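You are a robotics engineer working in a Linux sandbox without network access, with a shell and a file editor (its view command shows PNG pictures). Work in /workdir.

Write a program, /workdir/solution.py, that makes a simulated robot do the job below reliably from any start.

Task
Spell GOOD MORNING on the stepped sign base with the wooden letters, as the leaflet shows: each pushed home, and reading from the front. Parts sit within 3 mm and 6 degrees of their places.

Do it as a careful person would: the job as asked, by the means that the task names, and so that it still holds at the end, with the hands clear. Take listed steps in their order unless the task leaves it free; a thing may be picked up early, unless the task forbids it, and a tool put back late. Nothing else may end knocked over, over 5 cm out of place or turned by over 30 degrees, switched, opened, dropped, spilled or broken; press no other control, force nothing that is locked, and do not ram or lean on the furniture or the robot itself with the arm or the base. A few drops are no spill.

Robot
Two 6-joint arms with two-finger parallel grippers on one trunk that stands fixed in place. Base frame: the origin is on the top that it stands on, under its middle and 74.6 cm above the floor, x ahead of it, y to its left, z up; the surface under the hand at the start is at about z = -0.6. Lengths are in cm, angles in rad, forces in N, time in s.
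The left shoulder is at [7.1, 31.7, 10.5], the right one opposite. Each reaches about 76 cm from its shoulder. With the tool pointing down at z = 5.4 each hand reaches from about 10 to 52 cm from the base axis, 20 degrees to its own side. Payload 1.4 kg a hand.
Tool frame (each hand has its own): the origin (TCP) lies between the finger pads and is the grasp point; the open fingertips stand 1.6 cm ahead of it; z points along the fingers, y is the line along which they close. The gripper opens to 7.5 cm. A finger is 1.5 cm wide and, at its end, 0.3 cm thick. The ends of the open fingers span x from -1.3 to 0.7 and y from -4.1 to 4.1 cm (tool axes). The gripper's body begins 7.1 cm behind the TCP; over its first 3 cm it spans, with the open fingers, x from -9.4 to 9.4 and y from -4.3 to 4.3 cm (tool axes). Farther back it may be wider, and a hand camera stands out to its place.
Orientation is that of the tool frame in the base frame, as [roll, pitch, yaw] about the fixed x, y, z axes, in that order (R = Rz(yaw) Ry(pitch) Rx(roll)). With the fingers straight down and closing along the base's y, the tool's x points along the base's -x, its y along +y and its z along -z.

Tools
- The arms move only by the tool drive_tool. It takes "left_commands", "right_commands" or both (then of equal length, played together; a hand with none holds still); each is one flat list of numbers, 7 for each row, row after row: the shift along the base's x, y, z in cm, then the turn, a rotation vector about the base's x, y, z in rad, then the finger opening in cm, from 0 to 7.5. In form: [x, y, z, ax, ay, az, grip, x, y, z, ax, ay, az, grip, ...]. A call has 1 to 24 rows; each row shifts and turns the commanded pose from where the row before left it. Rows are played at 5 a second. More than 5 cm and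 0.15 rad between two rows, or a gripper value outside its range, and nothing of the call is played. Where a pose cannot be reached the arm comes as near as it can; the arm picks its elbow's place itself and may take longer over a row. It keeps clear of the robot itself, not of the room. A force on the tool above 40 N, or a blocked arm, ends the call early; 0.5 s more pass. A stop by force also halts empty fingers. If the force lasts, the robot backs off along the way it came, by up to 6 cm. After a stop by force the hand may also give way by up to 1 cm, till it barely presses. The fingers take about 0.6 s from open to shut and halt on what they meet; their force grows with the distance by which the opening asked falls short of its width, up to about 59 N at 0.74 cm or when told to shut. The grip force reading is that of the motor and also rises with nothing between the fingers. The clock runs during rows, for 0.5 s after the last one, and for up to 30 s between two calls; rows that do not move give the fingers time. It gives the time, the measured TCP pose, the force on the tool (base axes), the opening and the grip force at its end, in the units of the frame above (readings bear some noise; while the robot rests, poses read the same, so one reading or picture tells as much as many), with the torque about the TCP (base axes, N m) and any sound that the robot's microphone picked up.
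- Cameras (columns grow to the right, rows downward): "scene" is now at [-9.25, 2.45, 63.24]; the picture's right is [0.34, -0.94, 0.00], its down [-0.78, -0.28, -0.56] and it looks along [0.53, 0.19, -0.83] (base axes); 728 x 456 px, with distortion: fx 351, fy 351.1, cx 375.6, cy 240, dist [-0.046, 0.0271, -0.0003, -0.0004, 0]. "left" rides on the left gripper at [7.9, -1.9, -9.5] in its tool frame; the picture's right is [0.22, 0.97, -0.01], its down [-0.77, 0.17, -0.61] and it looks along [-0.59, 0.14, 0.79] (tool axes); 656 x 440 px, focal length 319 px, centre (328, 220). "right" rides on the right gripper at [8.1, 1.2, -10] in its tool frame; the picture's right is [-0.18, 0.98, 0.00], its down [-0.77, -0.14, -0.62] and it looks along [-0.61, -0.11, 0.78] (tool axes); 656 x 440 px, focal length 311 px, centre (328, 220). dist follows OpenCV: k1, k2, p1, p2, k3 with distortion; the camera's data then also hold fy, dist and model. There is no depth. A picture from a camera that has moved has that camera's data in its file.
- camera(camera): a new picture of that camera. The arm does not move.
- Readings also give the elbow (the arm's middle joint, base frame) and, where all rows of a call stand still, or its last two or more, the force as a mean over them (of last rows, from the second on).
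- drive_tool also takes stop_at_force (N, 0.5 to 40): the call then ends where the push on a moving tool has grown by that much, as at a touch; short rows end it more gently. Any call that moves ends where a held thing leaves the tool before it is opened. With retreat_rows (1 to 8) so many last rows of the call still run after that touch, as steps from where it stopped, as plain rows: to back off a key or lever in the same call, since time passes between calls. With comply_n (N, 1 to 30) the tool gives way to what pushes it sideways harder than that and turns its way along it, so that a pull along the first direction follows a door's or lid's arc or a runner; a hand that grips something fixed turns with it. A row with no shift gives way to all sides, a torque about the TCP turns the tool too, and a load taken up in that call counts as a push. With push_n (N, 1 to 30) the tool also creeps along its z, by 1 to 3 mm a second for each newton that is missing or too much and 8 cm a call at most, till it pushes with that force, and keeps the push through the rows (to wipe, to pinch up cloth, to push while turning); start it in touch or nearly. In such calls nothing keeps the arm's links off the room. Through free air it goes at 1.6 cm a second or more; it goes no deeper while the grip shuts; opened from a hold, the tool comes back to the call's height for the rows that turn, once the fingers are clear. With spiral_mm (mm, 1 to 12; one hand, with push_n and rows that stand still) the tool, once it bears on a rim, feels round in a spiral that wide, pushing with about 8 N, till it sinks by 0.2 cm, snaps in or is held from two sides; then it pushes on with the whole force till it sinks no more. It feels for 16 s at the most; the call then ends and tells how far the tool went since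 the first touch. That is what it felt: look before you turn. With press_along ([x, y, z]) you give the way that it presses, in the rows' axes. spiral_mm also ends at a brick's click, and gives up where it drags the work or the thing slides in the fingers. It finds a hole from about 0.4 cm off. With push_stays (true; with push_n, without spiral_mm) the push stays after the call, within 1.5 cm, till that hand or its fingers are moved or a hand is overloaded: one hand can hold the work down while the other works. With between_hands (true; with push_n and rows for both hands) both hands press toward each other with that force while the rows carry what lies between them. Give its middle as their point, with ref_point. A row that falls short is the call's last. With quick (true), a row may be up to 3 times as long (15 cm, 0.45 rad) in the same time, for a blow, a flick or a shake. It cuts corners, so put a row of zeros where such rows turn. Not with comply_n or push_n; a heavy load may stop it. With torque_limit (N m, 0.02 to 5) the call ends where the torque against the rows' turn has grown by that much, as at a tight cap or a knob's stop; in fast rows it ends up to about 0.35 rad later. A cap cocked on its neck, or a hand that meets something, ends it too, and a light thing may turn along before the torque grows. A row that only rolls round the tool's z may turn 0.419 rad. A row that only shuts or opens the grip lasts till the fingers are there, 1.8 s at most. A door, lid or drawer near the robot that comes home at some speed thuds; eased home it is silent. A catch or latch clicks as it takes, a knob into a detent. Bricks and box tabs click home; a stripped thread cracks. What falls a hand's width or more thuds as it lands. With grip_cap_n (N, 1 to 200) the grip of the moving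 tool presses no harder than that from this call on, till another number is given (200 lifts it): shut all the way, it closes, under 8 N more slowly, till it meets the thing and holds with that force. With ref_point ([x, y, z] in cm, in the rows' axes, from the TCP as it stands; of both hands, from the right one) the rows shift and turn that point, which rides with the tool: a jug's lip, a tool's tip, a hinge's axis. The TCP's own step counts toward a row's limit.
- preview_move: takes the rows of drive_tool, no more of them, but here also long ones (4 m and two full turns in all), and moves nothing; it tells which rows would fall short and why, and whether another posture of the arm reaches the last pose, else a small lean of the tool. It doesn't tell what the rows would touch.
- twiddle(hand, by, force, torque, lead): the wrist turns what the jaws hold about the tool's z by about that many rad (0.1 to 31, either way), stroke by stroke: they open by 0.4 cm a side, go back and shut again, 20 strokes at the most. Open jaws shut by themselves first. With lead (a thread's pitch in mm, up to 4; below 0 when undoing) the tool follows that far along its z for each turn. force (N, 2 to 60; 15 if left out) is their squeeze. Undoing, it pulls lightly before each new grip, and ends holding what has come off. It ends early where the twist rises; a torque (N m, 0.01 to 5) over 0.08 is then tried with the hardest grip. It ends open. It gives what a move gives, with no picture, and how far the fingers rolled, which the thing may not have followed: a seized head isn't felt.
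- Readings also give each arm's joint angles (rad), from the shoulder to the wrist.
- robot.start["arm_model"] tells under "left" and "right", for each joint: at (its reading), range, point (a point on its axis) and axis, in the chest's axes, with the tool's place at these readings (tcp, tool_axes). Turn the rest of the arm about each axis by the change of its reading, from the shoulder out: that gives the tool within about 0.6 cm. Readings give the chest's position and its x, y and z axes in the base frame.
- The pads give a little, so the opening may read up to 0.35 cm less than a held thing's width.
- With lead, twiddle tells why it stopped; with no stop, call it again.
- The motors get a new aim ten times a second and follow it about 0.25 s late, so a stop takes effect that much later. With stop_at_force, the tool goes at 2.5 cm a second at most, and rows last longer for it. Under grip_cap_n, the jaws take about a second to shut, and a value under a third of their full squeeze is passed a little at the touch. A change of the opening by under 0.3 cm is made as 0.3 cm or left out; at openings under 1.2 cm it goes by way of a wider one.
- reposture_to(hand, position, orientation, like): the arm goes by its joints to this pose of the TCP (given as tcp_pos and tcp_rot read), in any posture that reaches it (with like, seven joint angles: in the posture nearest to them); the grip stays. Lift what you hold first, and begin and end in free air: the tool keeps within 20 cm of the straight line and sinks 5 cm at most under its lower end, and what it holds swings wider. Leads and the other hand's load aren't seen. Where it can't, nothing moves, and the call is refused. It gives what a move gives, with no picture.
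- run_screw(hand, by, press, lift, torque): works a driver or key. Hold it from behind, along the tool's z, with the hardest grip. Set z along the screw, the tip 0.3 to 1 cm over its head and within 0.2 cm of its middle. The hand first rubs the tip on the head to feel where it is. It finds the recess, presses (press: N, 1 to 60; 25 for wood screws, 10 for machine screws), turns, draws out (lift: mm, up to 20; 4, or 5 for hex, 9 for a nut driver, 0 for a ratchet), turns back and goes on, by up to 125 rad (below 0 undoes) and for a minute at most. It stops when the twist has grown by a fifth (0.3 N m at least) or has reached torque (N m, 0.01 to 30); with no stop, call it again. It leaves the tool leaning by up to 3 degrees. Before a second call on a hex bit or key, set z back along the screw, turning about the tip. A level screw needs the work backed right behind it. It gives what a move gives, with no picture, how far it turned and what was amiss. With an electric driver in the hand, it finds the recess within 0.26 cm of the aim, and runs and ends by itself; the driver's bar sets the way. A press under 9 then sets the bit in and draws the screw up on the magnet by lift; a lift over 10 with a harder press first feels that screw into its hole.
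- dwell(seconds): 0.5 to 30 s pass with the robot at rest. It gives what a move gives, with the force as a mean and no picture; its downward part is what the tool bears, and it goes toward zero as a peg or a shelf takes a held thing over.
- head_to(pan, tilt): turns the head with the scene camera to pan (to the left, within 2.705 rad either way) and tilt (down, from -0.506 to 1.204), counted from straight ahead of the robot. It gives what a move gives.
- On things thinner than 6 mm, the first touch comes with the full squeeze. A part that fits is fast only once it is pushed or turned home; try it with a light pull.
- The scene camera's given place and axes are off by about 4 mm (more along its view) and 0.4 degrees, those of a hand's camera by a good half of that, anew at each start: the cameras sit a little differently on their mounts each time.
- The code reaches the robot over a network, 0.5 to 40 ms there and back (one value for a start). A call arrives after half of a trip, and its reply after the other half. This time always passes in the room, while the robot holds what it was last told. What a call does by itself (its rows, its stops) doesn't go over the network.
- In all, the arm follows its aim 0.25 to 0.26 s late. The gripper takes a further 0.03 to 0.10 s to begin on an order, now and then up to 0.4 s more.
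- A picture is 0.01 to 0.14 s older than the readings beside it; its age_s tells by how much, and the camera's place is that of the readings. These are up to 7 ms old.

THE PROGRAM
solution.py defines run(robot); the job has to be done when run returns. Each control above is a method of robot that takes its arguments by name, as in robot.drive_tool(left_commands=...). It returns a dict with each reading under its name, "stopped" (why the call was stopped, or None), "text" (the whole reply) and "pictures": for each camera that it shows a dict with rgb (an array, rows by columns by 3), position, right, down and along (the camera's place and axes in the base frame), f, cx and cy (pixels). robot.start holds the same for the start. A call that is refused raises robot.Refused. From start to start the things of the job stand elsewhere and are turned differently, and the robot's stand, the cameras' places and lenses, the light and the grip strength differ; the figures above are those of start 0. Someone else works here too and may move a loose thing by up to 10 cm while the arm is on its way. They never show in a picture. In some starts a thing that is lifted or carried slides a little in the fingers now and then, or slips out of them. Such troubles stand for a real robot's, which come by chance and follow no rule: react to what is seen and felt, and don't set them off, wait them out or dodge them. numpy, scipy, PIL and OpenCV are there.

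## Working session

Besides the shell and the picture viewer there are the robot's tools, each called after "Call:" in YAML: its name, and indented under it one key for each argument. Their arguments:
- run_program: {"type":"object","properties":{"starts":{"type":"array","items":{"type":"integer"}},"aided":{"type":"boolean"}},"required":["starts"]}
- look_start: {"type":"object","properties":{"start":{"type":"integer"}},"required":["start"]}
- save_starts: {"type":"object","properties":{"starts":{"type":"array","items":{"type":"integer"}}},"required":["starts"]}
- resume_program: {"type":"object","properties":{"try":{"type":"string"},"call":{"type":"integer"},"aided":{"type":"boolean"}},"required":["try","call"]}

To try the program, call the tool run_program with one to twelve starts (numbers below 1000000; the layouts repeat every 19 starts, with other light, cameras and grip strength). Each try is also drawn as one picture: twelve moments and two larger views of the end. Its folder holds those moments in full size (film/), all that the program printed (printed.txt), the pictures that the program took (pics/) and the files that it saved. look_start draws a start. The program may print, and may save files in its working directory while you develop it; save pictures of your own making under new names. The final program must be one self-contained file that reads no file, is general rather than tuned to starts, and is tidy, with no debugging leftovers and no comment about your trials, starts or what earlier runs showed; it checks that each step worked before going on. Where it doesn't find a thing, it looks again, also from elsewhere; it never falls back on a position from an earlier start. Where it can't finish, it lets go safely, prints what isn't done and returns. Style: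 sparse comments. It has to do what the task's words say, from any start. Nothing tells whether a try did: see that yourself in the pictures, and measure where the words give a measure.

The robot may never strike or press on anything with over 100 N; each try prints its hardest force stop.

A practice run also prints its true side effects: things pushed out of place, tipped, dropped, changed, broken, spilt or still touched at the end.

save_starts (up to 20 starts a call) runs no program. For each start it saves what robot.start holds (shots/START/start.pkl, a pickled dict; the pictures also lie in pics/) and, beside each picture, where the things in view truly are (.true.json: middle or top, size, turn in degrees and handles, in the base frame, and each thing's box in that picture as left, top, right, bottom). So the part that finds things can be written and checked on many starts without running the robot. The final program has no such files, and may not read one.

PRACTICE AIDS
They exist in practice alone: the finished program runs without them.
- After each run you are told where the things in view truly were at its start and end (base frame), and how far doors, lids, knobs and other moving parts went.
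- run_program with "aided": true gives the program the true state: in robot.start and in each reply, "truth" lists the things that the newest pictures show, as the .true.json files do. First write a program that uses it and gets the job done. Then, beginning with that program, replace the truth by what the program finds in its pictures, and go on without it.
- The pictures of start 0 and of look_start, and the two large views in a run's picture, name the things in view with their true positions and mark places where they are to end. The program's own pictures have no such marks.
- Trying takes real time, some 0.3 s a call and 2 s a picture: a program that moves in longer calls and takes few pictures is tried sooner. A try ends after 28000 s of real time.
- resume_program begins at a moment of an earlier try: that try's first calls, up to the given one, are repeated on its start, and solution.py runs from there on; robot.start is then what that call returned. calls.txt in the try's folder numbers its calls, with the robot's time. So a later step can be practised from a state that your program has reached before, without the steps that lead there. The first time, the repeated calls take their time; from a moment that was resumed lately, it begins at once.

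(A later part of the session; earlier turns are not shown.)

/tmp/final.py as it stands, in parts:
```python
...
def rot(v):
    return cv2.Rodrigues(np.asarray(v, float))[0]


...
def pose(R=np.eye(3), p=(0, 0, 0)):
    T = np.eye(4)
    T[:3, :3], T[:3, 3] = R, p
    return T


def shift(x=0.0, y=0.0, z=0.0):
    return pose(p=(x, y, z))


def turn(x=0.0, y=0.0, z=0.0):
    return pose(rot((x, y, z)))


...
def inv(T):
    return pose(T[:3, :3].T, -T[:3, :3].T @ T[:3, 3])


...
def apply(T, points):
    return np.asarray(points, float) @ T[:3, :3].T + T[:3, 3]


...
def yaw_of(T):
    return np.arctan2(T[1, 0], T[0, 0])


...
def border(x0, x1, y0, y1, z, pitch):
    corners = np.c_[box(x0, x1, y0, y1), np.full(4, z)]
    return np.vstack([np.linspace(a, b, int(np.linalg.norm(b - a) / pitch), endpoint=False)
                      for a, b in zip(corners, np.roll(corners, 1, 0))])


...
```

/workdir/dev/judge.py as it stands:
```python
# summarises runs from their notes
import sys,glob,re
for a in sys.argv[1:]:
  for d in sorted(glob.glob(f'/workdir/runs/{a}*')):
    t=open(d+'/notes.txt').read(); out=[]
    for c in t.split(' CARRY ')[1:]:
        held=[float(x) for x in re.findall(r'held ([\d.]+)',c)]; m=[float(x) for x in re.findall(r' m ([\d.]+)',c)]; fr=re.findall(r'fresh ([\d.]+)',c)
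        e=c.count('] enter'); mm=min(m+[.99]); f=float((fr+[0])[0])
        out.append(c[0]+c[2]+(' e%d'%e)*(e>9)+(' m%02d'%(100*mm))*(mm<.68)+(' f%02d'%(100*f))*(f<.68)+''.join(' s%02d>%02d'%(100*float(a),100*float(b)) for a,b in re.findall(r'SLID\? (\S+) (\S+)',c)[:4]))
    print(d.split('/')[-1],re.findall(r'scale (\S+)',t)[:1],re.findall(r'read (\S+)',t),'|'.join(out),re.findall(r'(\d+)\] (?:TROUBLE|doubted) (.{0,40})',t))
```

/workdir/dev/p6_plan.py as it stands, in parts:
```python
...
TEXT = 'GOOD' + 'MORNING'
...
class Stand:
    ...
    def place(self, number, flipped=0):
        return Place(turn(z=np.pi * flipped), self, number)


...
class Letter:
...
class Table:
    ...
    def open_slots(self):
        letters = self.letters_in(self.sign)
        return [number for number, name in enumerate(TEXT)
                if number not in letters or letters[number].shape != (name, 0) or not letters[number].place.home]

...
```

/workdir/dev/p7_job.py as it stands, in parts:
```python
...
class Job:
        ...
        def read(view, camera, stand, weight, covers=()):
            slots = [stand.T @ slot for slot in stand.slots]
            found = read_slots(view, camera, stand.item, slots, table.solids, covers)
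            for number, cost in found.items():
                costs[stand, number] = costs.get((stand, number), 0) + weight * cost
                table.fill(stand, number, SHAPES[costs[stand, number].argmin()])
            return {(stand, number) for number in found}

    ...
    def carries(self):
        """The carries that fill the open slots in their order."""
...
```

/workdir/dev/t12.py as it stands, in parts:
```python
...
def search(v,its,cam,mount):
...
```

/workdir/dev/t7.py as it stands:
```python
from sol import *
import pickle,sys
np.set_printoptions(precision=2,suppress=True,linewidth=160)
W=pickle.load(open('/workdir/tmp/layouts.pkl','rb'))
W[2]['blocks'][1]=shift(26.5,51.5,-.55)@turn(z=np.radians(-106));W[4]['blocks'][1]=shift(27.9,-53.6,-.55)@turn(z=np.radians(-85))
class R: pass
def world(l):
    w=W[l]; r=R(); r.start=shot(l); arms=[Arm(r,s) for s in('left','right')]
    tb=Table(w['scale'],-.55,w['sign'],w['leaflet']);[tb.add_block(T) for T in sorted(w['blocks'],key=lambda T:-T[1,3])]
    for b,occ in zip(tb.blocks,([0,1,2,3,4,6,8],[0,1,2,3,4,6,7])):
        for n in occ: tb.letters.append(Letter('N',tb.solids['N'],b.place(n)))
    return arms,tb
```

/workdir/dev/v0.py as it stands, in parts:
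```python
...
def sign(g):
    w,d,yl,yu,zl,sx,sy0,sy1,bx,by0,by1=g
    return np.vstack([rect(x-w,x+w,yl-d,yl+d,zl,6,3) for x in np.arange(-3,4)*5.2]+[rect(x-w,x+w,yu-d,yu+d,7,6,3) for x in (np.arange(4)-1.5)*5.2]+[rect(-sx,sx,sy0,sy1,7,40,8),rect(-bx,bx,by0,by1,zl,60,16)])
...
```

Call:
run_program:
  starts: [69,70,77,80,81,82,83,85,86,88]

```text
start 69: the program ran to its end; ended at 606 s after 374 calls; force stops 0; side effects: none; picture: runs/020_start69/film.png
truly, at the start (base frame, cm): wooden n letter middle [41.6, 45.6, 2.9], turned -97.0 degrees; wooden o letter middle [49.8, 44.5, 2.9], turned 83.0 degrees; wooden r letter middle [46.4, -37.5, 2.9], turned 51.0 degrees; wooden g letter middle [37.0, -22.8, 2.9], turned -129.0 degrees; wooden m letter middle [42.9, -42.0, 2.9], turned 51.0 degrees; wooden i letter middle [33.5, -27.2, 2.9], turned -127.0 degrees; wooden o letter middle [48.4, 33.3, 2.9], turned 85.0 degrees; wooden d letter middle [40.0, -32.4, 2.9], turned -129.0 degrees; wooden o letter middle [32.0, 35.3, 2.9], turned 83.0 degrees; wooden n letter middle [33.4, 46.6, 2.9], turned -97.0 degrees; wooden g letter middle [50.0, -33.1, 2.9], turned -133.0 degrees; wooden v letter middle [43.5, -27.9, 2.9], turned -129.0 degrees; letter block middle [40.0, -32.4, 0.0], turned -129.0 degrees; wooden e letter middle [40.9, 39.9, 2.9], turned -97.0 degrees; letter block middle [40.9, 39.9, 0.0], turned -97.0 degrees; wooden a letter middle [49.1, 38.9, 2.9], turned -97.0 degrees
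truly, at the end (base frame, cm): wooden n letter middle [31.5, 3.1, 3.5], turned -88.0 degrees; wooden o letter middle [36.8, 0.7, 7.8], turned -88.0 degrees; wooden r letter middle [31.3, 8.2, 3.5], turned -89.0 degrees; wooden g letter middle [31.9, -12.1, 3.5], turned -89.0 degrees; wooden m letter middle [31.1, 18.3, 3.5], turned 92.0 degrees; wooden i letter middle [31.5, -1.9, 3.5], turned -89.0 degrees; wooden o letter middle [31.2, 13.3, 3.5], turned 92.0 degrees; wooden d letter middle [36.9, -4.3, 7.8], turned -88.0 degrees; wooden o letter middle [36.7, 5.8, 7.8], turned -88.0 degrees; wooden n letter middle [31.7, -7.0, 3.5], turned -88.0 degrees; wooden g letter middle [36.5, 10.9, 7.8], turned -89.0 degrees; spill dish middle [20.6, 90.4, 0.0], turned -86.0 degrees

start 70: the program ran to its end; ended at 595 s after 359 calls; force stops 0; side effects: none; picture: runs/020_start70/film.png
truly, at the start (base frame, cm): wooden n letter middle [31.4, 20.8, 3.4], turned -110.0 degrees; wooden o letter middle [46.1, -61.1, 3.4], turned -97.0 degrees; wooden r letter middle [23.5, 23.7, 3.4], turned 70.0 degrees; wooden g letter middle [39.2, 18.0, 3.4], turned 65.0 degrees; wooden m letter middle [35.3, 7.3, 3.4], turned -110.0 degrees; wooden i letter middle [31.1, -47.5, 3.4], turned 82.0 degrees; wooden o letter middle [30.4, -53.2, 3.4], turned -100.0 degrees; wooden d letter middle [47.7, -49.8, 3.4], turned 75.0 degrees; wooden o letter middle [38.6, -54.3, 3.4], turned -102.0 degrees; wooden n letter middle [46.9, -55.5, 3.4], turned 83.0 degrees; wooden g letter middle [19.6, 13.0, 3.4], turned -111.0 degrees; wooden a letter middle [37.2, 12.6, 3.4], turned -110.0 degrees; wooden e letter middle [29.4, 15.5, 3.4], turned -110.0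 degrees; wooden v letter middle [39.4, -48.7, 3.4], turned -98.0 degrees; letter block middle [29.4, 15.5, 0.5], turned -110.0 degrees; letter block middle [38.6, -54.3, 0.5], turned -98.0 degrees
truly, at the end (base frame, cm): wooden n letter middle [33.5, -30.5, 4.0], turned -88.0 degrees; wooden o letter middle [38.5, -17.6, 8.3], turned 91.0 degrees; wooden r letter middle [33.1, -15.3, 4.0], turned -89.0 degrees; wooden g letter middle [33.6, -35.6, 4.0], turned -89.0 degrees; wooden m letter middle [32.9, -5.0, 4.0], turned -88.0 degrees; wooden i letter middle [33.4, -25.4, 4.0], turned 91.0 degrees; wooden o letter middle [38.6, -22.7, 8.3], turned -89.0 degrees; wooden d letter middle [38.7, -27.8, 8.3], turned -89.0 degrees; wooden o letter middle [33.0, -10.1, 4.0], turned 91.0 degrees; wooden n letter middle [33.3, -20.3, 4.0], turned -89.0 degrees; wooden g letter middle [38.4, -12.5, 8.3], turned -89.0 degrees; spill dish middle [22.7, 66.9, 0.5], turned -87.0 degrees
a stand does not seem to be where it was

start 77: the program ran to its end; ended at 577 s after 356 calls; force stops 0; side effects: none; picture: runs/020_start77/film.png
truly, at the start (base frame, cm): wooden n letter middle [20.8, 46.5, 3.4], turned -100.0 degrees; wooden o letter middle [38.4, 55.0, 3.4], turned -103.0 degrees; wooden r letter middle [44.3, -17.8, 3.4], turned 105.0 degrees; wooden g letter middle [36.5, -20.1, 3.4], turned 105.0 degrees; wooden m letter middle [28.7, -22.3, 3.4], turned 100.0 degrees; wooden i letter middle [45.8, -23.1, 3.4], turned 113.0 degrees; wooden o letter middle [22.4, 57.4, 3.4], turned -97.0 degrees; wooden d letter middle [36.8, 44.1, 3.4], turned 83.0 degrees; wooden o letter middle [27.2, -17.0, 3.4], turned 106.0 degrees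; wooden n letter middle [30.4, 56.2, 3.4], turned 87.0 degrees; wooden g letter middle [42.7, -12.5, 3.4], turned 113.0 degrees; letter block middle [36.5, -20.1, 0.5], turned -74.0 degrees; wooden e letter middle [29.6, 50.8, 3.4], turned -99.0 degrees; wooden v letter middle [35.0, -14.8, 3.4], turned -74.0 degrees; letter block middle [29.6, 50.8, 0.5], turned -99.0 degrees; wooden a letter middle [37.6, 49.6, 3.4], turned -99.0 degrees
truly, at the end (base frame, cm): wooden n letter middle [35.7, 18.0, 3.9], turned -92.0 degrees; wooden o letter middle [40.8, 15.3, 8.1], turned 88.0 degrees; wooden r letter middle [35.9, 22.9, 3.9], turned -92.0 degrees; wooden g letter middle [35.2, 3.1, 3.9], turned -93.0 degrees; wooden m letter middle [36.3, 32.8, 3.9], turned 88.0 degrees; wooden i letter middle [35.6, 13.0, 3.9], turned -92.0 degrees; wooden o letter middle [40.9, 20.2, 8.1], turned 89.0 degrees; wooden d letter middle [40.6, 10.4, 8.1], turned -91.0 degrees; wooden o letter middle [36.1, 27.8, 3.9], turned 88.0 degrees; wooden n letter middle [35.4, 8.1, 3.9], turned -92.0 degrees; wooden g letter middle [41.1, 25.2, 8.1], turned -92.0 degrees

start 80: the program ran to its end; ended at 469 s after 303 calls; force stops 0; side effects: none; picture: runs/020_start80/film.png
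truly, at the start (base frame, cm): wooden n letter middle [35.7, -47.3, 3.1], turned -92.0 degrees; wooden o letter middle [19.2, -48.7, 3.1], turned -84.0 degrees; wooden r letter middle [36.2, -52.9, 3.1], turned -84.0 degrees; wooden g letter middle [27.9, -53.6, 3.1], turned -88.0 degrees; wooden m letter middle [39.6, 23.7, 3.1], turned -64.0 degrees; wooden i letter middle [29.5, 6.4, 3.1], turned -65.0 degrees; wooden o letter middle [44.4, 13.5, 3.1], turned -65.0 degrees; wooden d letter middle [19.7, -54.3, 3.1], turned 95.0 degrees; wooden o letter middle [24.7, 16.6, 3.1], turned -65.0 degrees; wooden n letter middle [36.6, -58.6, 3.1], turned 95.0 degrees; wooden g letter middle [32.1, 20.1, 3.1], turned -58.0 degrees; wooden a letter middle [42.0, 18.6, 3.1], turned -64.0 degrees; wooden v letter middle [27.5, -48.0, 3.1], turned -85.0 degrees; letter block middle [27.9, -53.6, 0.2], turned -85.0 degrees; wooden e letter middle [34.6, 15.1, 3.1], turned -64.0 degrees; letter block middle [34.6, 15.1, 0.2], turned -64.0 degrees
truly, at the end (base frame, cm): wooden n letter middle [35.6, -20.0, 3.7], turned -88.0 degrees; wooden o letter middle [41.0, -22.3, 8.0], turned -88.0 degrees; wooden r letter middle [35.4, -15.0, 3.7], turned -89.0 degrees; wooden g letter middle [36.2, -35.1, 3.7], turned -88.0 degrees; wooden m letter middle [35.1, -4.8, 3.7], turned -87.0 degrees; wooden i letter middle [35.8, -25.1, 3.7], turned 92.0 degrees; wooden o letter middle [35.3, -9.9, 3.7], turned -88.0 degrees; wooden d letter middle [41.2, -27.4, 8.0], turned -88.0 degrees; wooden o letter middle [40.8, -17.3, 8.0], turned -88.0 degrees; wooden n letter middle [36.0, -30.1, 3.7], turned -88.0 degrees; wooden g letter middle [40.6, -12.2, 8.0], turned -88.0 degrees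; letter block middle [28.0, -53.6, 0.2], turned -85.0 degrees; wooden v letter middle [27.5, -48.0, 3.1], turned -85.0 degrees

start 81: the program ran to its end; ended at 552 s after 334 calls; force stops 0; side effects: none; picture: runs/020_start81/film.png
truly, at the start (base frame, cm): wooden n letter middle [25.3, 40.5, 3.0], turned 89.0 degrees; wooden o letter middle [41.9, 28.8, 3.0], turned -91.0 degrees; wooden r letter middle [43.9, -28.6, 3.0], turned -77.0 degrees; wooden g letter middle [26.3, -26.3, 3.0], turned -85.0 degrees; wooden m letter middle [27.5, -31.9, 3.0], turned -79.0 degrees; wooden i letter middle [35.7, -30.3, 3.0], turned -78.0 degrees; wooden o letter middle [42.8, -23.0, 3.0], turned 102.0 degrees; wooden d letter middle [45.1, -34.2, 3.0], turned -78.0 degrees; wooden o letter middle [33.7, 40.4, 3.0], turned 95.0 degrees; wooden n letter middle [25.1, 29.1, 3.0], turned -92.0 degrees; wooden g letter middle [42.1, 40.3, 3.0], turned 86.0 degrees; wooden a letter middle [42.0, 34.5, 3.0], turned -91.0 degrees; wooden v letter middle [34.6, -24.6, 3.0], turned -78.0 degrees; wooden e letter middle [33.6, 34.7, 3.0], turned -91.0 degrees; letter block middle [35.7, -30.3, 0.1], turned -78.0 degrees; letter block middle [33.6, 34.7, 0.1], turned -91.0 degrees
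truly, at the end (base frame, cm): wooden n letter middle [32.6, -6.3, 3.6], turned -93.0 degrees; wooden o letter middle [33.9, 14.2, 3.6], turned -94.0 degrees; wooden r letter middle [33.5, 9.0, 3.6], turned -93.0 degrees; wooden g letter middle [32.3, -11.5, 3.6], turned -94.0 degrees; wooden m letter middle [34.2, 19.4, 3.6], turned -93.0 degrees; wooden i letter middle [33.0, -1.2, 3.6], turned 86.0 degrees; wooden o letter middle [38.4, 1.0, 8.0], turned -94.0 degrees; wooden d letter middle [38.1, -4.1, 8.0], turned -94.0 degrees; wooden o letter middle [38.7, 6.2, 8.0], turned -94.0 degrees; wooden n letter middle [33.3, 4.0, 3.6], turned -93.0 degrees; wooden g letter middle [39.0, 11.3, 8.0], turned -93.0 degrees
a stand does not seem to be where it was

start 82: the program ran to its end; ended at 507 s after 309 calls; force stops 0; side effects: none; picture: runs/020_start82/film.png
truly, at the start (base frame, cm): wooden n letter middle [49.0, -27.9, 3.5], turned 91.0 degrees; wooden o letter middle [23.8, 31.6, 3.5], turned 96.0 degrees; wooden r letter middle [49.3, -33.5, 3.5], turned 91.0 degrees; wooden g letter middle [38.7, 44.5, 3.5], turned 96.0 degrees; wooden m letter middle [32.7, -28.8, 3.5], turned -91.0 degrees; wooden i letter middle [41.2, -33.9, 3.5], turned 94.0 degrees; wooden o letter middle [40.0, 33.4, 3.5], turned 99.0 degrees; wooden d letter middle [33.0, -34.3, 3.5], turned -87.0 degrees; wooden o letter middle [22.5, 42.7, 3.5], turned 105.0 degrees; wooden n letter middle [30.6, 43.6, 3.5], turned 99.0 degrees; wooden g letter middle [49.6, -39.1, 3.5], turned 93.0 degrees; wooden v letter middle [40.9, -28.4, 3.5], turned -87.0 degrees; wooden e letter middle [31.3, 38.0, 3.5], turned -84.0 degrees; letter block middle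 [31.3, 38.0, 0.7], turned -84.0 degrees; letter block middle [41.2, -33.9, 0.7], turned -87.0 degrees; wooden a letter middle [39.4, 39.0, 3.5], turned -84.0 degrees
truly, at the end (base frame, cm): wooden n letter middle [33.7, -10.4, 4.1], turned -90.0 degrees; wooden o letter middle [38.7, 2.2, 8.3], turned 92.0 degrees; wooden r letter middle [33.5, 4.6, 4.1], turned -89.0 degrees; wooden g letter middle [38.6, 7.1, 8.3], turned -89.0 degrees; wooden m letter middle [33.3, 14.5, 4.1], turned 92.0 degrees; wooden i letter middle [33.7, -5.5, 4.1], turned -89.0 degrees; wooden o letter middle [33.4, 9.5, 4.1], turned 90.0 degrees; wooden d letter middle [38.9, -7.9, 8.3], turned -90.0 degrees; wooden o letter middle [38.8, -2.9, 8.3], turned -89.0 degrees; wooden n letter middle [33.5, -0.5, 4.1], turned -89.0 degrees; wooden g letter middle [33.8, -15.4, 4.1], turned -90.0 degrees; spill dish middle [20.3, 87.5, 0.7], turned -86.0 degrees

start 83: the program ran to its end; ended at 651 s after 367 calls; force stops 0; side effects: none; picture: runs/020_start83/film.png
truly, at the start (base frame, cm): wooden n letter middle [36.9, 44.8, 3.1], turned 122.0 degrees; wooden o letter middle [18.0, -14.7, 3.1], turned -84.0 degrees; wooden r letter middle [26.7, -19.7, 3.1], turned 96.0 degrees; wooden g letter middle [34.5, -13.3, 3.1], turned 96.0 degrees; wooden m letter middle [18.5, -20.4, 3.1], turned -84.0 degrees; wooden i letter middle [22.3, 36.8, 3.1], turned -62.0 degrees; wooden o letter middle [35.5, -24.6, 3.1], turned 95.0 degrees; wooden d letter middle [16.9, 46.7, 3.1], turned -62.0 degrees; wooden o letter middle [24.1, 50.7, 3.1], turned -62.0 degrees; wooden n letter middle [31.4, 54.7, 3.1], turned -69.0 degrees; wooden g letter middle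 [35.0, -19.0, 3.1], turned -85.0 degrees; wooden e letter middle [26.9, 45.8, 3.1], turned -61.0 degrees; letter block middle [26.9, 45.8, 0.1], turned -61.0 degrees; wooden a letter middle [34.1, 49.8, 3.1], turned -61.0 degrees; letter block middle [26.7, -19.7, 0.1], turned -85.0 degrees; wooden v letter middle [26.3, -14.0, 3.1], turned -85.0 degrees
truly, at the end (base frame, cm): wooden n letter middle [31.4, 1.2, 3.7], turned -85.0 degrees; wooden o letter middle [29.9, 21.5, 3.7], turned -85.0 degrees; wooden r letter middle [30.3, 16.4, 3.7], turned -85.0 degrees; wooden g letter middle [35.3, 19.4, 8.0], turned -85.0 degrees; wooden m letter middle [29.5, 26.6, 3.7], turned 95.0 degrees; wooden i letter middle [31.0, 6.3, 3.7], turned -86.0 degrees; wooden o letter middle [36.1, 9.2, 8.0], turned 94.0 degrees; wooden d letter middle [36.5, 4.2, 8.0], turned -86.0 degrees; wooden o letter middle [35.7, 14.3, 8.0], turned 95.0 degrees; wooden n letter middle [30.6, 11.3, 3.7], turned -86.0 degrees; wooden g letter middle [31.9, -3.9, 3.7], turned -86.0 degrees; wooden e letter middle [26.8, 45.7, 3.1], turned -61.0 degrees
a stand does not seem to be where it was
the M does not sit in its slot

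start 85: the program ran to its end; ended at 498 s after 310 calls; force stops 0; side effects: none; picture: runs/020_start85/film.png
truly, at the start (base frame, cm): wooden n letter middle [35.8, 19.0, 3.8], turned -94.0 degrees; wooden o letter middle [19.3, 18.2, 3.8], turned 94.0 degrees; wooden r letter middle [34.0, -59.0, 3.8], turned -93.0 degrees; wooden g letter middle [17.8, -52.4, 3.8], turned -93.0 degrees; wooden m letter middle [34.4, -53.3, 3.8], turned -100.0 degrees; wooden i letter middle [19.8, 6.9, 3.8], turned 93.0 degrees; wooden o letter middle [27.5, 18.6, 3.8], turned 86.0 degrees; wooden d letter middle [25.8, -58.5, 3.8], turned 94.0 degrees; wooden o letter middle [17.5, -58.0, 3.8], turned -97.0 degrees; wooden n letter middle [33.7, -64.6, 3.8], turned 94.0 degrees; wooden g letter middle [36.4, 7.7, 3.8], turned 93.0 degrees; stepped sign base middle [34.2, -23.6, 3.4], turned -89.0 degrees; leaflet middle [55.3, -31.2, 13.2], turned -102.0 degrees; wooden a letter middle [36.1, 13.3, 3.8], turned -87.0 degrees; wooden e letter middle [27.8, 12.9, 3.8], turned -87.0 degrees; letter block middle [27.8, 12.9, 0.9], turned -87.0 degrees
truly, at the end (base frame, cm): wooden n letter middle [31.8, -23.7, 4.4], turned -89.0 degrees; wooden o letter middle [31.5, -13.6, 4.4], turned 91.0 degrees; wooden r letter middle [31.6, -18.7, 4.4], turned -88.0 degrees; wooden g letter middle [36.8, -16.0, 8.7], turned -88.0 degrees; wooden m letter middle [31.4, -8.5, 4.4], turned 91.0 degrees; wooden i letter middle [31.9, -28.8, 4.4], turned -89.0 degrees; wooden o letter middle [36.9, -21.1, 8.7], turned 92.0 degrees; wooden d letter middle [37.2, -31.1, 8.7], turned -89.0 degrees; wooden o letter middle [37.1, -26.0, 8.7], turned -89.0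 degrees; wooden n letter middle [32.0, -33.8, 4.4], turned -89.0 degrees; wooden g letter middle [32.1, -38.8, 4.4], turned -89.0 degrees; letter block middle [25.8, -58.5, 0.9], turned -93.0 degrees; wooden v letter middle [26.1, -52.9, 3.8], turned -93.0 degrees

start 86: the program ran to its end; ended at 542 s after 336 calls; force stops 0; side effects: none; picture: runs/020_start86/film.png
truly, at the start (base frame, cm): wooden n letter middle [27.5, 66.2, 3.3], turned -88.0 degrees; wooden o letter middle [31.2, -12.5, 3.2], turned -71.0 degrees; wooden r letter middle [21.4, -9.9, 3.3], turned -71.0 degrees; wooden g letter middle [13.4, -12.7, 3.2], turned -75.0 degrees; wooden m letter middle [27.4, -1.7, 3.3], turned -71.0 degrees; wooden i letter middle [19.2, 65.3, 3.3], turned 96.0 degrees; wooden o letter middle [37.1, 55.7, 3.2], turned -84.0 degrees; wooden d letter middle [11.5, -7.3, 3.3], turned 109.0 degrees; wooden o letter middle [35.9, 67.1, 3.2], turned 96.0 degrees; wooden n letter middle [20.4, 53.9, 3.3], turned -84.0 degrees; wooden g letter middle [29.3, -7.1, 3.2], turned -71.0 degrees; stepped sign base middle [35.7, 25.4, 2.8], turned -85.0 degrees; leaflet middle [58.5, 23.5, 12.6], turned -86.0 degrees; letter block middle [21.4, -9.9, 0.3], turned -71.0 degrees; wooden a letter middle [36.5, 61.4, 3.3], turned -84.0 degrees; wooden v letter middle [19.5, -4.5, 3.3], turned -71.0 degrees
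truly, at the end (base frame, cm): wooden n letter middle [34.0, 14.9, 3.8], turned -85.0 degrees; wooden o letter middle [32.3, 35.4, 3.8], turned -85.0 degrees; wooden r letter middle [32.7, 30.2, 3.8], turned -86.0 degrees; wooden g letter middle [34.4, 9.7, 3.8], turned -85.0 degrees; wooden m letter middle [31.9, 40.5, 3.8], turned 95.0 degrees; wooden i letter middle [33.6, 20.1, 3.8], turned -86.0 degrees; wooden o letter middle [38.3, 28.1, 8.2], turned 95.0 degrees; wooden d letter middle [39.1, 17.9, 8.2], turned -85.0 degrees; wooden o letter middle [38.6, 23.0, 8.2], turned -85.0 degrees; wooden n letter middle [33.1, 25.2, 3.8], turned -85.0 degrees; wooden g letter middle [37.8, 33.2, 8.2], turned -85.0 degrees; wooden e letter middle [28.2, 60.5, 3.3], turned -84.0 degrees; letter block middle [28.2, 60.5, 0.3], turned -84.0 degrees

start 88: the program ran to its end; ended at 639 s after 399 calls; force stops 0; side effects: none; picture: runs/020_start88/film.png
truly, at the start (base frame, cm): wooden n letter middle [41.6, 45.6, 2.9], turned -97.0 degrees; wooden o letter middle [49.8, 44.5, 2.9], turned 83.0 degrees; wooden r letter middle [46.4, -37.5, 2.9], turned 51.0 degrees; wooden g letter middle [37.0, -22.8, 2.9], turned -129.0 degrees; wooden m letter middle [42.9, -42.0, 2.9], turned 51.0 degrees; wooden i letter middle [33.5, -27.2, 2.9], turned -127.0 degrees; wooden o letter middle [48.4, 33.3, 2.9], turned 85.0 degrees; wooden d letter middle [40.0, -32.4, 2.9], turned -129.0 degrees; wooden o letter middle [32.0, 35.3, 2.9], turned 83.0 degrees; wooden n letter middle [33.4, 46.6, 2.9], turned -97.0 degrees; wooden g letter middle [50.0, -33.1, 2.9], turned -133.0 degrees; wooden v letter middle [43.5, -27.9, 2.9], turned -129.0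 degrees; letter block middle [40.0, -32.4, 0.0], turned -129.0 degrees; wooden e letter middle [40.9, 39.9, 2.9], turned -97.0 degrees; letter block middle [40.9, 39.9, 0.0], turned -97.0 degrees; wooden a letter middle [49.1, 38.9, 2.9], turned -97.0 degrees
truly, at the end (base frame, cm): wooden n letter middle [31.4, 3.1, 3.5], turned -88.0 degrees; wooden o letter middle [31.2, 13.3, 3.5], turned -88.0 degrees; wooden r letter middle [31.3, 8.2, 3.5], turned -89.0 degrees; wooden g letter middle [31.8, -12.1, 3.5], turned -89.0 degrees; wooden m letter middle [31.0, 18.4, 3.5], turned -88.0 degrees; wooden i letter middle [31.6, -1.9, 3.5], turned -89.0 degrees; wooden o letter middle [36.6, 5.8, 7.8], turned 91.0 degrees; wooden d letter middle [36.9, -4.4, 7.8], turned -88.0 degrees; wooden o letter middle [36.8, 0.8, 7.8], turned -88.0 degrees; wooden n letter middle [31.7, -7.0, 3.5], turned -89.0 degrees; wooden g letter middle [36.5, 10.9, 7.8], turned -88.0 degrees; spill dish middle [20.6, 90.4, 0.0], turned -86.0 degrees
```

```bash
cd /workdir/dev; cp ../solution.py good_020.py; python judge.py 020 | sed 's/\[\x27[0-9.]*\x27\] \[[^]]*\]//' | cut -c1-420; for s in 70 81 83; do grep -B3 TROUBLE ../runs/020_start$s/notes.txt | cut -c1-170; done
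```

```text
020_start69  Gr s31>79|Ol|Ol e15 s35>62|Dr s57>75|Mr|Ml|Ol|Rr|Rr|Nl|Ir|Nl|Nl s43>64|Gr []
020_start70  Gr f00|Gr|Or e16 s41>65 s56>63 s57>63|Or f67|Dr s54>62|Ml m64 s56>76|Or s29>73|Rl|Rr f67|Nr f65 s38>69|Ir|Nr m63 s30>72|Gl|Gr m63 [('27', 'a stand does not seem to be where it was')]
020_start77  Gr|Gl f67|Ol f66 s52>70|Ol e12 s45>74 s35>64|Dl e16 f62|Ml m57|Ol m65 s50>46|Rr|Rl s39>66|Nl m67|Ir m66 s44>71|Nl f63 s52>56|Gr [('17', 'E 0.280 189')]
020_start80  Gl|Gr|Or|Or|Dr|Ml m56|Ol|Rr|Nr|Ir|Nr m65|Gr []
020_start81  Gl f00|Gl s51>72|Ol|Or|Dr|Mr f61|Ml|Ol e26 m67 f66 s52>55 s56>70|Rr f66|Nl|Ir m65 s55>74|Nl s37>73|Gr m57 f66 [('24', 'a stand does not seem to be where it was')]
020_start82  Gl|Ol|Ol|Dr f62|Mr f67 s33>67|Ml|Ol|Rr|Nl s42>71|Ir m65|Nr m65 f65|Gr []
020_start83  Gl f00|Gl s44>82|Gl|Ol|Or s48>55 s35>45|Dl|Mr f67 s51>54 s50>54 s45>51|Ml|Ol|Rr f66|Rl s43>76|Nl|Il|Nl|Gr m59 [('27', 'a stand does not seem to be where it was'), ('173', 'the M does not sit in its slot')]
020_start85  Gr|Or|Or|Dr|Mr|Ol s56>43|Rr|Nl|Nr|Ir|Nr|Gr [('188', 'I 0.260 89')]
020_start86  Gl s47>75|Ol|Ol s46>53 s48>37|Dr|Dl|Ml|Ol m66 s57>67 s56>38|Rl|Nl|Il|Nl f62|Nl s55>58 s55>57|Gr []
020_start88  Gr|Ol|Ol e32 s34>60 s56>71|Dr|Mr s42>77|Ml|Ol s41>81|Rr|Rr|Nl|Ir|Nl|Nl e14 s56>67|Gr []
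[24] CARRY G right w 1.4 axis [-0.296  0.    -0.955] from (1, 8) to (0, 0, 0)
[24] path margin 0.200
[27]   look r m 0.79 n 1336 surprise [ 0.074 -1.693 -0.101  0.048  0.009 -0.015]
[27] TROUBLE a stand does not seem to be where it was
[22] CARRY G left w 1.4 axis [ 0.296  0.    -0.955] from (2, 0) to (0, 0, 0)
[22] path margin 2.955
[24]   look l m 0.76 n 840 surprise [ 0.669  0.44   1.272 -0.001  0.009 -0.009]
[24] TROUBLE a stand does not seem to be where it was
[24] CARRY G left w 1.4 axis [-0.435  0.    -0.9  ] from (1, 0) to (2, 5, 0)
[24] path margin 3.500
[27]   look l m 0.83 n 549 surprise [ 0.874  1.355 -0.084 -0.031  0.034  0.014]
[27] TROUBLE a stand does not seem to be where it was
--
[173]   look r m 0.75 n 585 surprise [-0.046  0.047  0.012  0.002 -0.006  0.007]
[173] fresh 0.671 177
[173] seat [ 0.04  -0.039  0.25   0.002  0.003  0.006]
[173] TROUBLE the M does not sit in its slot
```

```bash
cd /workdir/dev; python - <<'EOF'
import glob,re,numpy as np
np.set_printoptions(precision=3,suppress=True,linewidth=200)
S=[]
for d in sorted(glob.glob('/workdir/runs/0[12][04789]*'))[4:]:
    t=open(d+'/notes.txt').read()
    for c in t.split(' CARRY ')[1:]:
        m=re.search(r'\[(\d+)\] fresh (\S+) (\d+)\n\S+ seat \[([^\]]*)\]',c); u=re.findall(r'unloaded \[([^\]]*)\]',c); p=re.findall(r'pushed \[([^\]]*)\] \[([^\]]*)\]',c)
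        if m and ' to (0,' in c.split('\n')[0]: S.append((np.array(m[4].split(),float),float(m[2]),int(m[3]),float(u[-1].split()[2]),float(p[-1][1].split()[2]),d[-11:],m[1],c[:7]))
A=np.array([s[0] for s in S]);print(len(S));print(np.percentile(A,[0,1,10,50,90,99,100],axis=0)); print(np.percentile([s[1] for s in S],[0,1,5,50]),np.percentile([s[2] for s in S],[0,1,5,50]),np.percentile([s[4] for s in S],[0,1,5,50,95,100]))
for s in sorted(S,key=lambda s:-s[0][2])[:12]: print(s[0][2],s[1:])
print()
for s in sorted(S,key=lambda s:s[1])[:6]: print(s[0][2],s[1:])
EOF
awk -F'[][]' '$2>=150 && $2<=186' ../runs/020_start83/notes.txt | grep -v "choose\|scene\|path" | cut -c1-160
```

```text
335
[[-0.035 -0.061 -0.147 -0.003 -0.002 -0.022]
 [-0.028 -0.049 -0.103 -0.003 -0.002 -0.015]
 [-0.014 -0.031 -0.02  -0.002 -0.001 -0.008]
 [ 0.001  0.     0.046  0.     0.     0.   ]
 [ 0.018  0.03   0.124  0.001  0.001  0.01 ]
 [ 0.027  0.049  0.186  0.002  0.002  0.018]
 [ 0.038  0.051  0.341  0.003  0.002  0.023]]
[0.599 0.623 0.661 0.773] [ 11.    21.68  58.6  101.  ] [ 4.1    4.734  6.07   9.6   13.03  17.2  ]
0.341 (0.688, 80, 0.19, 12.7, '018_start30', '213', 'D left ')
0.218 (0.741, 143, 0.137, 10.1, '020_start77', '276', 'N left ')
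0.211 (0.762, 143, 0.06, 11.5, '020_start86', '240', 'N left ')
0.189 (0.802, 169, -0.007, 10.5, '014_start56', '230', 'N left ')
0.179 (0.741, 94, -0.043, 11.9, '014_start53', '313', 'G left ')
0.171 (0.837, 81, 0.002, 9.7, '020_start70', '185', 'O right')
0.166 (0.645, 207, 0.077, 10.8, '018_start27', '259', 'N right')
0.165 (0.815, 90, 0.141, 7.3, '018_start27', '128', 'D left ')
0.164 (0.754, 123, 0.069, 13.2, '020_start69', '177', 'M left ')
0.16 (0.85, 167, 0.049, 8.2, '020_start69', '273', 'N left ')
0.154 (0.67, 124, 0.246, 9.1, '020_start82', '139', 'M right')
0.149 (0.835, 94, 0.028, 10.8, '017_start26', '112', 'G left ')

0.108 (0.599, 80, 0.045, 10.1, '019_start30', '233', 'O left ')
0.065 (0.614, 94, -0.038, 11.8, '018_start23', '350', 'N right')
0.135 (0.618, 130, -0.002, 8.6, '020_start81', '142', 'M right')
0.027 (0.623, 141, 0.08, 12.0, '014_start60', '231', 'N right')
0.067 (0.624, 113, 0.085, 8.7, '020_start77', '158', 'D left ')
-0.004 (0.625, 98, 0.432, 4.7, '020_start82', '116', 'D right')
[151]   look r m 0.79 n 635 surprise [-0.821 -0.795  0.204 -0.004 -0.017 -0.001]
[153]   look r m 0.79 n 634 surprise [-0.099 -0.017  0.04   0.    -0.001 -0.001]
[153] pick off [-0.139 -0.095 -0.003  0.     0.001 -0.002]
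[154] closed 1.300
[155]   look r m 0.82 n 374 surprise [-0.012  0.004  0.013 -0.    -0.001  0.   ] held 0.59 129 [ 0.006  0.222 -0.01   0.008 -0.002  0.004]
[155] hold [-0.093  0.222  0.018  0.008  0.004  0.004]
[159]   look r m 0.81 n 289 surprise [-0.466  0.085 -0.026 -0.005 -0.015  0.006] held 0.52 129 [ 0.  0.  0. -0. -0.  0.]
[159] SLID? 0.515 0.541 [-0.053 -0.011  0.073 -0.     0.01  -0.001]
[161]   look r m 0.76 n 330 surprise [-0.273 -0.199  0.099  0.005  0.004  0.003] held 0.50 129 [ 0.  0.  0.  0.  0. -0.]
[161] SLID? 0.504 0.547 [-0.046 -0.01   0.076 -0.    -0.005 -0.   ]
[161] enter [ 0.349 -0.165  2.294 -0.008  0.002 -0.002] lag 0.238 (0, 0)
[162] enter [-0.051  0.128  1.665  0.003  0.006 -0.001] lag -0.047 (0, 0)
[163] enter [-0.004 -0.121  1.659 -0.004  0.    -0.002] lag -0.007 (0, 0)
[164] enter [-0.042 -0.022  1.529 -0.002  0.002 -0.002] lag -0.104 (0, 0)
[165] enter [ 0.042 -0.11   1.358 -0.002 -0.004 -0.002] lag 0.094 (0, 0)
[166] enter [-0.003 -0.032  1.026 -0.001 -0.001  0.004] lag 0.122 (0, 0)
[167] enter [-0.092  0.077  0.621  0.003 -0.001  0.001] lag 0.078 (0, 0)
[168] pushed [ 0.022 -0.058  0.135 -0.009  0.01   0.01 ] [ 2.8  2.8 11.9]
[170]   look r m 0.76 n 325 surprise [-0.084 -0.029  0.023  0.003 -0.001 -0.002] held 0.46 129 [ 0.  0.  0. -0.  0.  0.]
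[170] SLID? 0.459 0.514 [-0.034 -0.004  0.015  0.001 -0.007  0.   ]
[170] unloaded [ 0.021 -0.045  0.201 -0.01   0.009  0.01 ]
[173]   look r m 0.75 n 585 surprise [-0.046  0.047  0.012  0.002 -0.006  0.007]
[173] fresh 0.671 177
[173] seat [ 0.04  -0.039  0.25   0.002  0.003  0.006]
[173] TROUBLE the M does not sit in its slot
[177] scale 0.969 height -0.995 [array([33.132, 11.371, -1.492]), array([ 26.99 , -19.654,  -1.494]), array([27.239, 45.332, -1.068])]
[177] CARRY M left w 1.4 axis [-0.435  0.    -0.9  ] from (1, 0) to (0, 4, 1)
[180]   look l m 0.87 n 506 surprise [-0.037 -0.044 -0.089 -0.008  0.003  0.002]
[182]   look l m 0.81 n 697 surprise [ 0.001 -0.06   0.014  0.002  0.005  0.005]
[182] pick off [ 0.231 -0.244  0.37   0.009  0.016  0.002]
[183] pick off [ 0.101 -0.153  0.204  0.002  0.007  0.   ]
[184] pick off [-0.034 -0.062  0.051 -0.001 -0.     0.004]
[185] closed 1.300
[186]   look l m 0.87 n 509 surprise [-0.048 -0.094  0.003  0.    -0.003  0.   ] held 0.74 110 [-0.016  0.034  0.018 -0.001 -0.005  0.006]
[186] hold [ 0.488  0.034  0.09  -0.001 -0.001  0.006]
```

```bash
cd /workdir/dev; cat > t22.py <<'EOF'
# planner on perturbed / mirrored layouts
from t7 import *
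seed=int(sys.argv[1])
def make(l,seed):
    rng=np.random.default_rng(seed*100+l)
    arms,tb=world(l)
    if rng.random()<.5:
        def mir(T): return pose(rot((0,0,-np.pi-yaw_of(T))),T[:3,3]*(1,-1,1))
        for s in tb.stands: s.T=mir(s.T)
        tb.leaflet=mir(tb.leaflet)
    T0=[s.T for s in tb.stands]
    for k in range(3000):
        for s,T in zip(tb.stands,T0): s.T=shift(*rng.normal(0,2,2))@T@turn(z=rng.normal(0,.08 if s is tb.sign else .15))
        P=np.vstack([apply(b.T,border(-8.8,8.8,-11,11,0,1)*tb.scale) for b in tb.blocks])
        if (np.abs(apply(inv(tb.sign.T),P)[:,:2])>np.array([19.5,5])*tb.scale+1.5).any(1).all() and ((P[:,0]>13.5)|(np.abs(np.abs(P[:,1])-28)>11)).all() and P[:,0].min()>8: break
    tb.letters=[Letter(str(n),tb.solids[n],L.place.stand.place(L.place.number,int(rng.random()<.45))) for L,n in zip(tb.letters,rng.permutation(list('ADEGGIMNNOOORV')))]
    return arms,tb
if __name__=='__main__':
  for l in range(19):
    arms,tb=make(l,seed); j=Job.__new__(Job);j.arms=arms;j.table=tb;out=[]
    for r in range(3):
        n=len(out)
        for L,a,g,p in j.carries(): L.place=p;out.append(L.name)
        if len(out)==n or not tb.open_slots(): break
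    print(f'{l}:{len(out)}',*([tb.open_slots(),[(L.name,L.place.number,L.place.T[:2,3],round(np.degrees(yaw_of(L.place.T)))) for L in tb.letters if L.place.stand is not tb.sign and L.name in TEXT],'\n'] if tb.open_slots() or r else []),end=' ',flush=True)
EOF
(timeout 570 sh -c 'python t22.py 1; echo; python t22.py 3' > /tmp/a.txt 2>&1 & timeout 570 sh -c 'python t22.py 2; echo; python t22.py 4' > /tmp/b.txt 2>&1; wait); cat /tmp/a.txt; echo; cat /tmp/b.txt
```

```text
0:12 1:13 2:12 3:13 4:12 5:12 6:11 7:12 8:14 9:12 10:11 11:14 12:12 13:12 14:13 15:11 16:15 17:12 18:15 
0:11 1:14 2:11 3:12 4:12 5:11 6:11 7:11 8:13 9:11 10:11 11:12 12:17 13:12 14:12 15:11 16:13 17:13 18:11 
0:12 1:12 2:14 3:12 4:15 5:12 6:12 7:13 8:11 9:14 10:13 11:14 12:13 13:15 14:14 15:11 16:13 17:11 18:12 
0:13 1:16 2:14 3:14 4:14 5:12 6:12 7:13 8:12 9:14 10:13 11:12 12:13 13:13 14:14 15:11 16:14 17:11 18:12 
```

```bash
cd /workdir/dev; python final.py; cd ..; python -m py_compile solution.py; grep -n "open(\|pickle\|note\b\|note(\|print(" solution.py; grep -n "#" solution.py | grep -v "# ------" | cut -c1-170; sed -n '/    def look(/,/# -------.* moving/p;/    def carry(/,$p' solution.py
```

```text
1707 lines; long: []
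unused defs ['run']
unused attrs set()
unused globals []
1702:                print(trouble)
1706:        print('Not done: the sign lacks', ', '.join(f'the {TEXT[slot]} in slot {slot + 1}' for slot in job.undone()))
222:NEAR = (5, 4, 3, 3, 2, 2, 1.5)  # pixels within which an edge is sought, round by round
231:        self.rides = rides  # fixed to the camera; T is then in the camera's frame
507:        self.range[2, 1] = min(self.range[2, 1], 2.8)  # folded farther, the arm meets itself
571:        self.letter = self.grasp = self.hold = None  # the letter in the hand, its grip, its pose in the tool frame
572:        self.misses = 0  # how often the letter, held as it is, would not go into a slot
695:            self.command = self.read  # more than the joints ever trail: the robot has cut the command short
874:                cost[:EMPTY] += 1.0  # seen from close by, it is nothing that stands in the slot
956:ABOVE = 8.0  # a letter lifted this far clears its neighbours
958:          'R': (3.9, 3.4)}  # height and width of the place where a letter can be taken by its sides
960:Grip = namedtuple('Grip', 'tool width opening cost')  # tool: its pose in the letter's frame
969:        self.read = self.known = False  # whether its letters have been read from afar, and from close by
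1089:        self.setbacks = []  # the arm and the tool pose of each step that failed
1136:        sides = [stand.T[1, 3] for stand in self.stands]  # beyond the outer stands the table may end
1304:OVERHEAD = 15.0  # the hands come and go at this height over the table, above all that stands on it
1305:PATIENCE = 9  # fresh beginnings in a row that may fail to fill a slot
1339:        self.rechecked = set()  # stands that a hand saw well off their place, and that the head has checked since
1639:            # Later letters that have to change hands do so first, while the sign has free slots for it.
    def look(self, arm, stand=None, fresh=None, arriving=False):
        """Finds from the hand's camera where the hand is against a stand or, with none, against what is near.

        `fresh` is a letter that has just been taken or left. On arriving, no slot may pass for its neighbour.
        """
        table, view, expected = self.table, arm.view(), arm.tool @ arm.mount
        near = stand or min(table.stands, key=lambda other: apart(other.T, expected @ shift(z=20))[0])
        letters = [letter for letter in table.letters if letter.place and letter.place.stand in (near, None)]
        items = [*(letter.item(letter is fresh) for letter in letters), near.item, *arm.covers(arm.letter is fresh)]
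        camera, match = view.locate(items, expected, arm.doubt())
        surprise = apart(arm.tool, camera @ inv(arm.mount))[0] if arm.sights else 1.0
        shifts = np.outer((-2, -1, 1, 2), near.T[:3, 0] * near.pitch) if arriving else []
        suspect = (surprise > 1.3 or match < (0.6 if surprise > 0.6 else 0.52)
                   or view.fits_better(items, camera, arm.doubt(), shifts))
        if not suspect:
            self.rechecked.discard(stand)
        elif not stand or joint_match(items)[1] < 50:
            return view, expected
        if match < 0.45 or suspect and stand not in self.rechecked:
            kind = Trouble if stand in self.rechecked else Changed
            self.rechecked.add(stand)
            raise kind('a stand does not seem to be where it was')
        arm.learn(camera @ inv(arm.mount))
        for letter, item in zip(letters, items):
            if item.match > (0.55 if letter.place.stand else 0.34) and item.seen > 40:
                letter.place.seat, letter.doubted = step(unstep(inv(letter.place.frame) @ item.T)), False
            elif item.match < (0.55 if letter is fresh else 0.3 * (item.seen > 80)):
                letter.doubted = True
        if arm.letter:
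            held = items[-1]
            if held.match < 0.58 and held.seen > 30 and arm.letter is not fresh:
                slid = find_held(view, camera, held, items[-2:-1], arm.mount)
                held = slid if slid.match > max(0.47, held.match + 0.13) else held
            arm.hold = step(unstep(arm.mount @ held.T))
        return view, camera

    # ------------------------------------------------------------ moving letters
    def carry(self, letter, arm, grip, place):
        try:
            if letter.place:
                self.pick(arm, letter, grip)
            self.put(arm, place)
        except Trouble as trouble:
            if not isinstance(trouble, Changed):
                self.table.setbacks.append((arm, (letter.place or place).square @ grip.tool))
                arm.misses += bool(arm.letter)
            raise

    def work(self):
        """Looks the table over and does what is left to do; False if there is nothing that can be done."""
        self.withdraw()
        if not self.table:
            for arm in self.arms:
                arm.calibrate([np.r_[arm.q[0], FOLDED[1:]], np.r_[-1.5, FOLDED[1:]], PARKED])
        views, held = self.find_stands(), [arm.letter for arm in self.arms]
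        self.table.letters = [letter for letter in self.table.letters
                              if letter in held or letter.place and letter.place.stand]
        self.read_letters(views)
        if self.table.lacking():
            self.find_fallen()
        worked = False
        for carry in self.carries():
            self.carry(*carry)
            worked = True
        return worked

    def let_go(self):
        """Sets down what the hands hold, in a block or else on the table, and takes them clear."""
        self.withdraw()
        for arm in self.arms:
            if arm.letter:
                for carry in self.table.route(self.arms, arm.letter)[1][:1]:
                    self.carry(*carry)
        self.withdraw()


def run(robot):
    job = Job(robot)
    for task in (job.work, job.let_go):
        least, patience = len(TEXT), PATIENCE
        while patience:
            try:
                if not task():
                    break
            except (Trouble, robot.Refused) as trouble:
                print(trouble)
            patience = PATIENCE if len(job.undone()) < least else patience - 1
            least = min(least, len(job.undone()))
    if job.undone():
        print('Not done: the sign lacks', ', '.join(f'the {TEXT[slot]} in slot {slot + 1}' for slot in job.undone()))
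```

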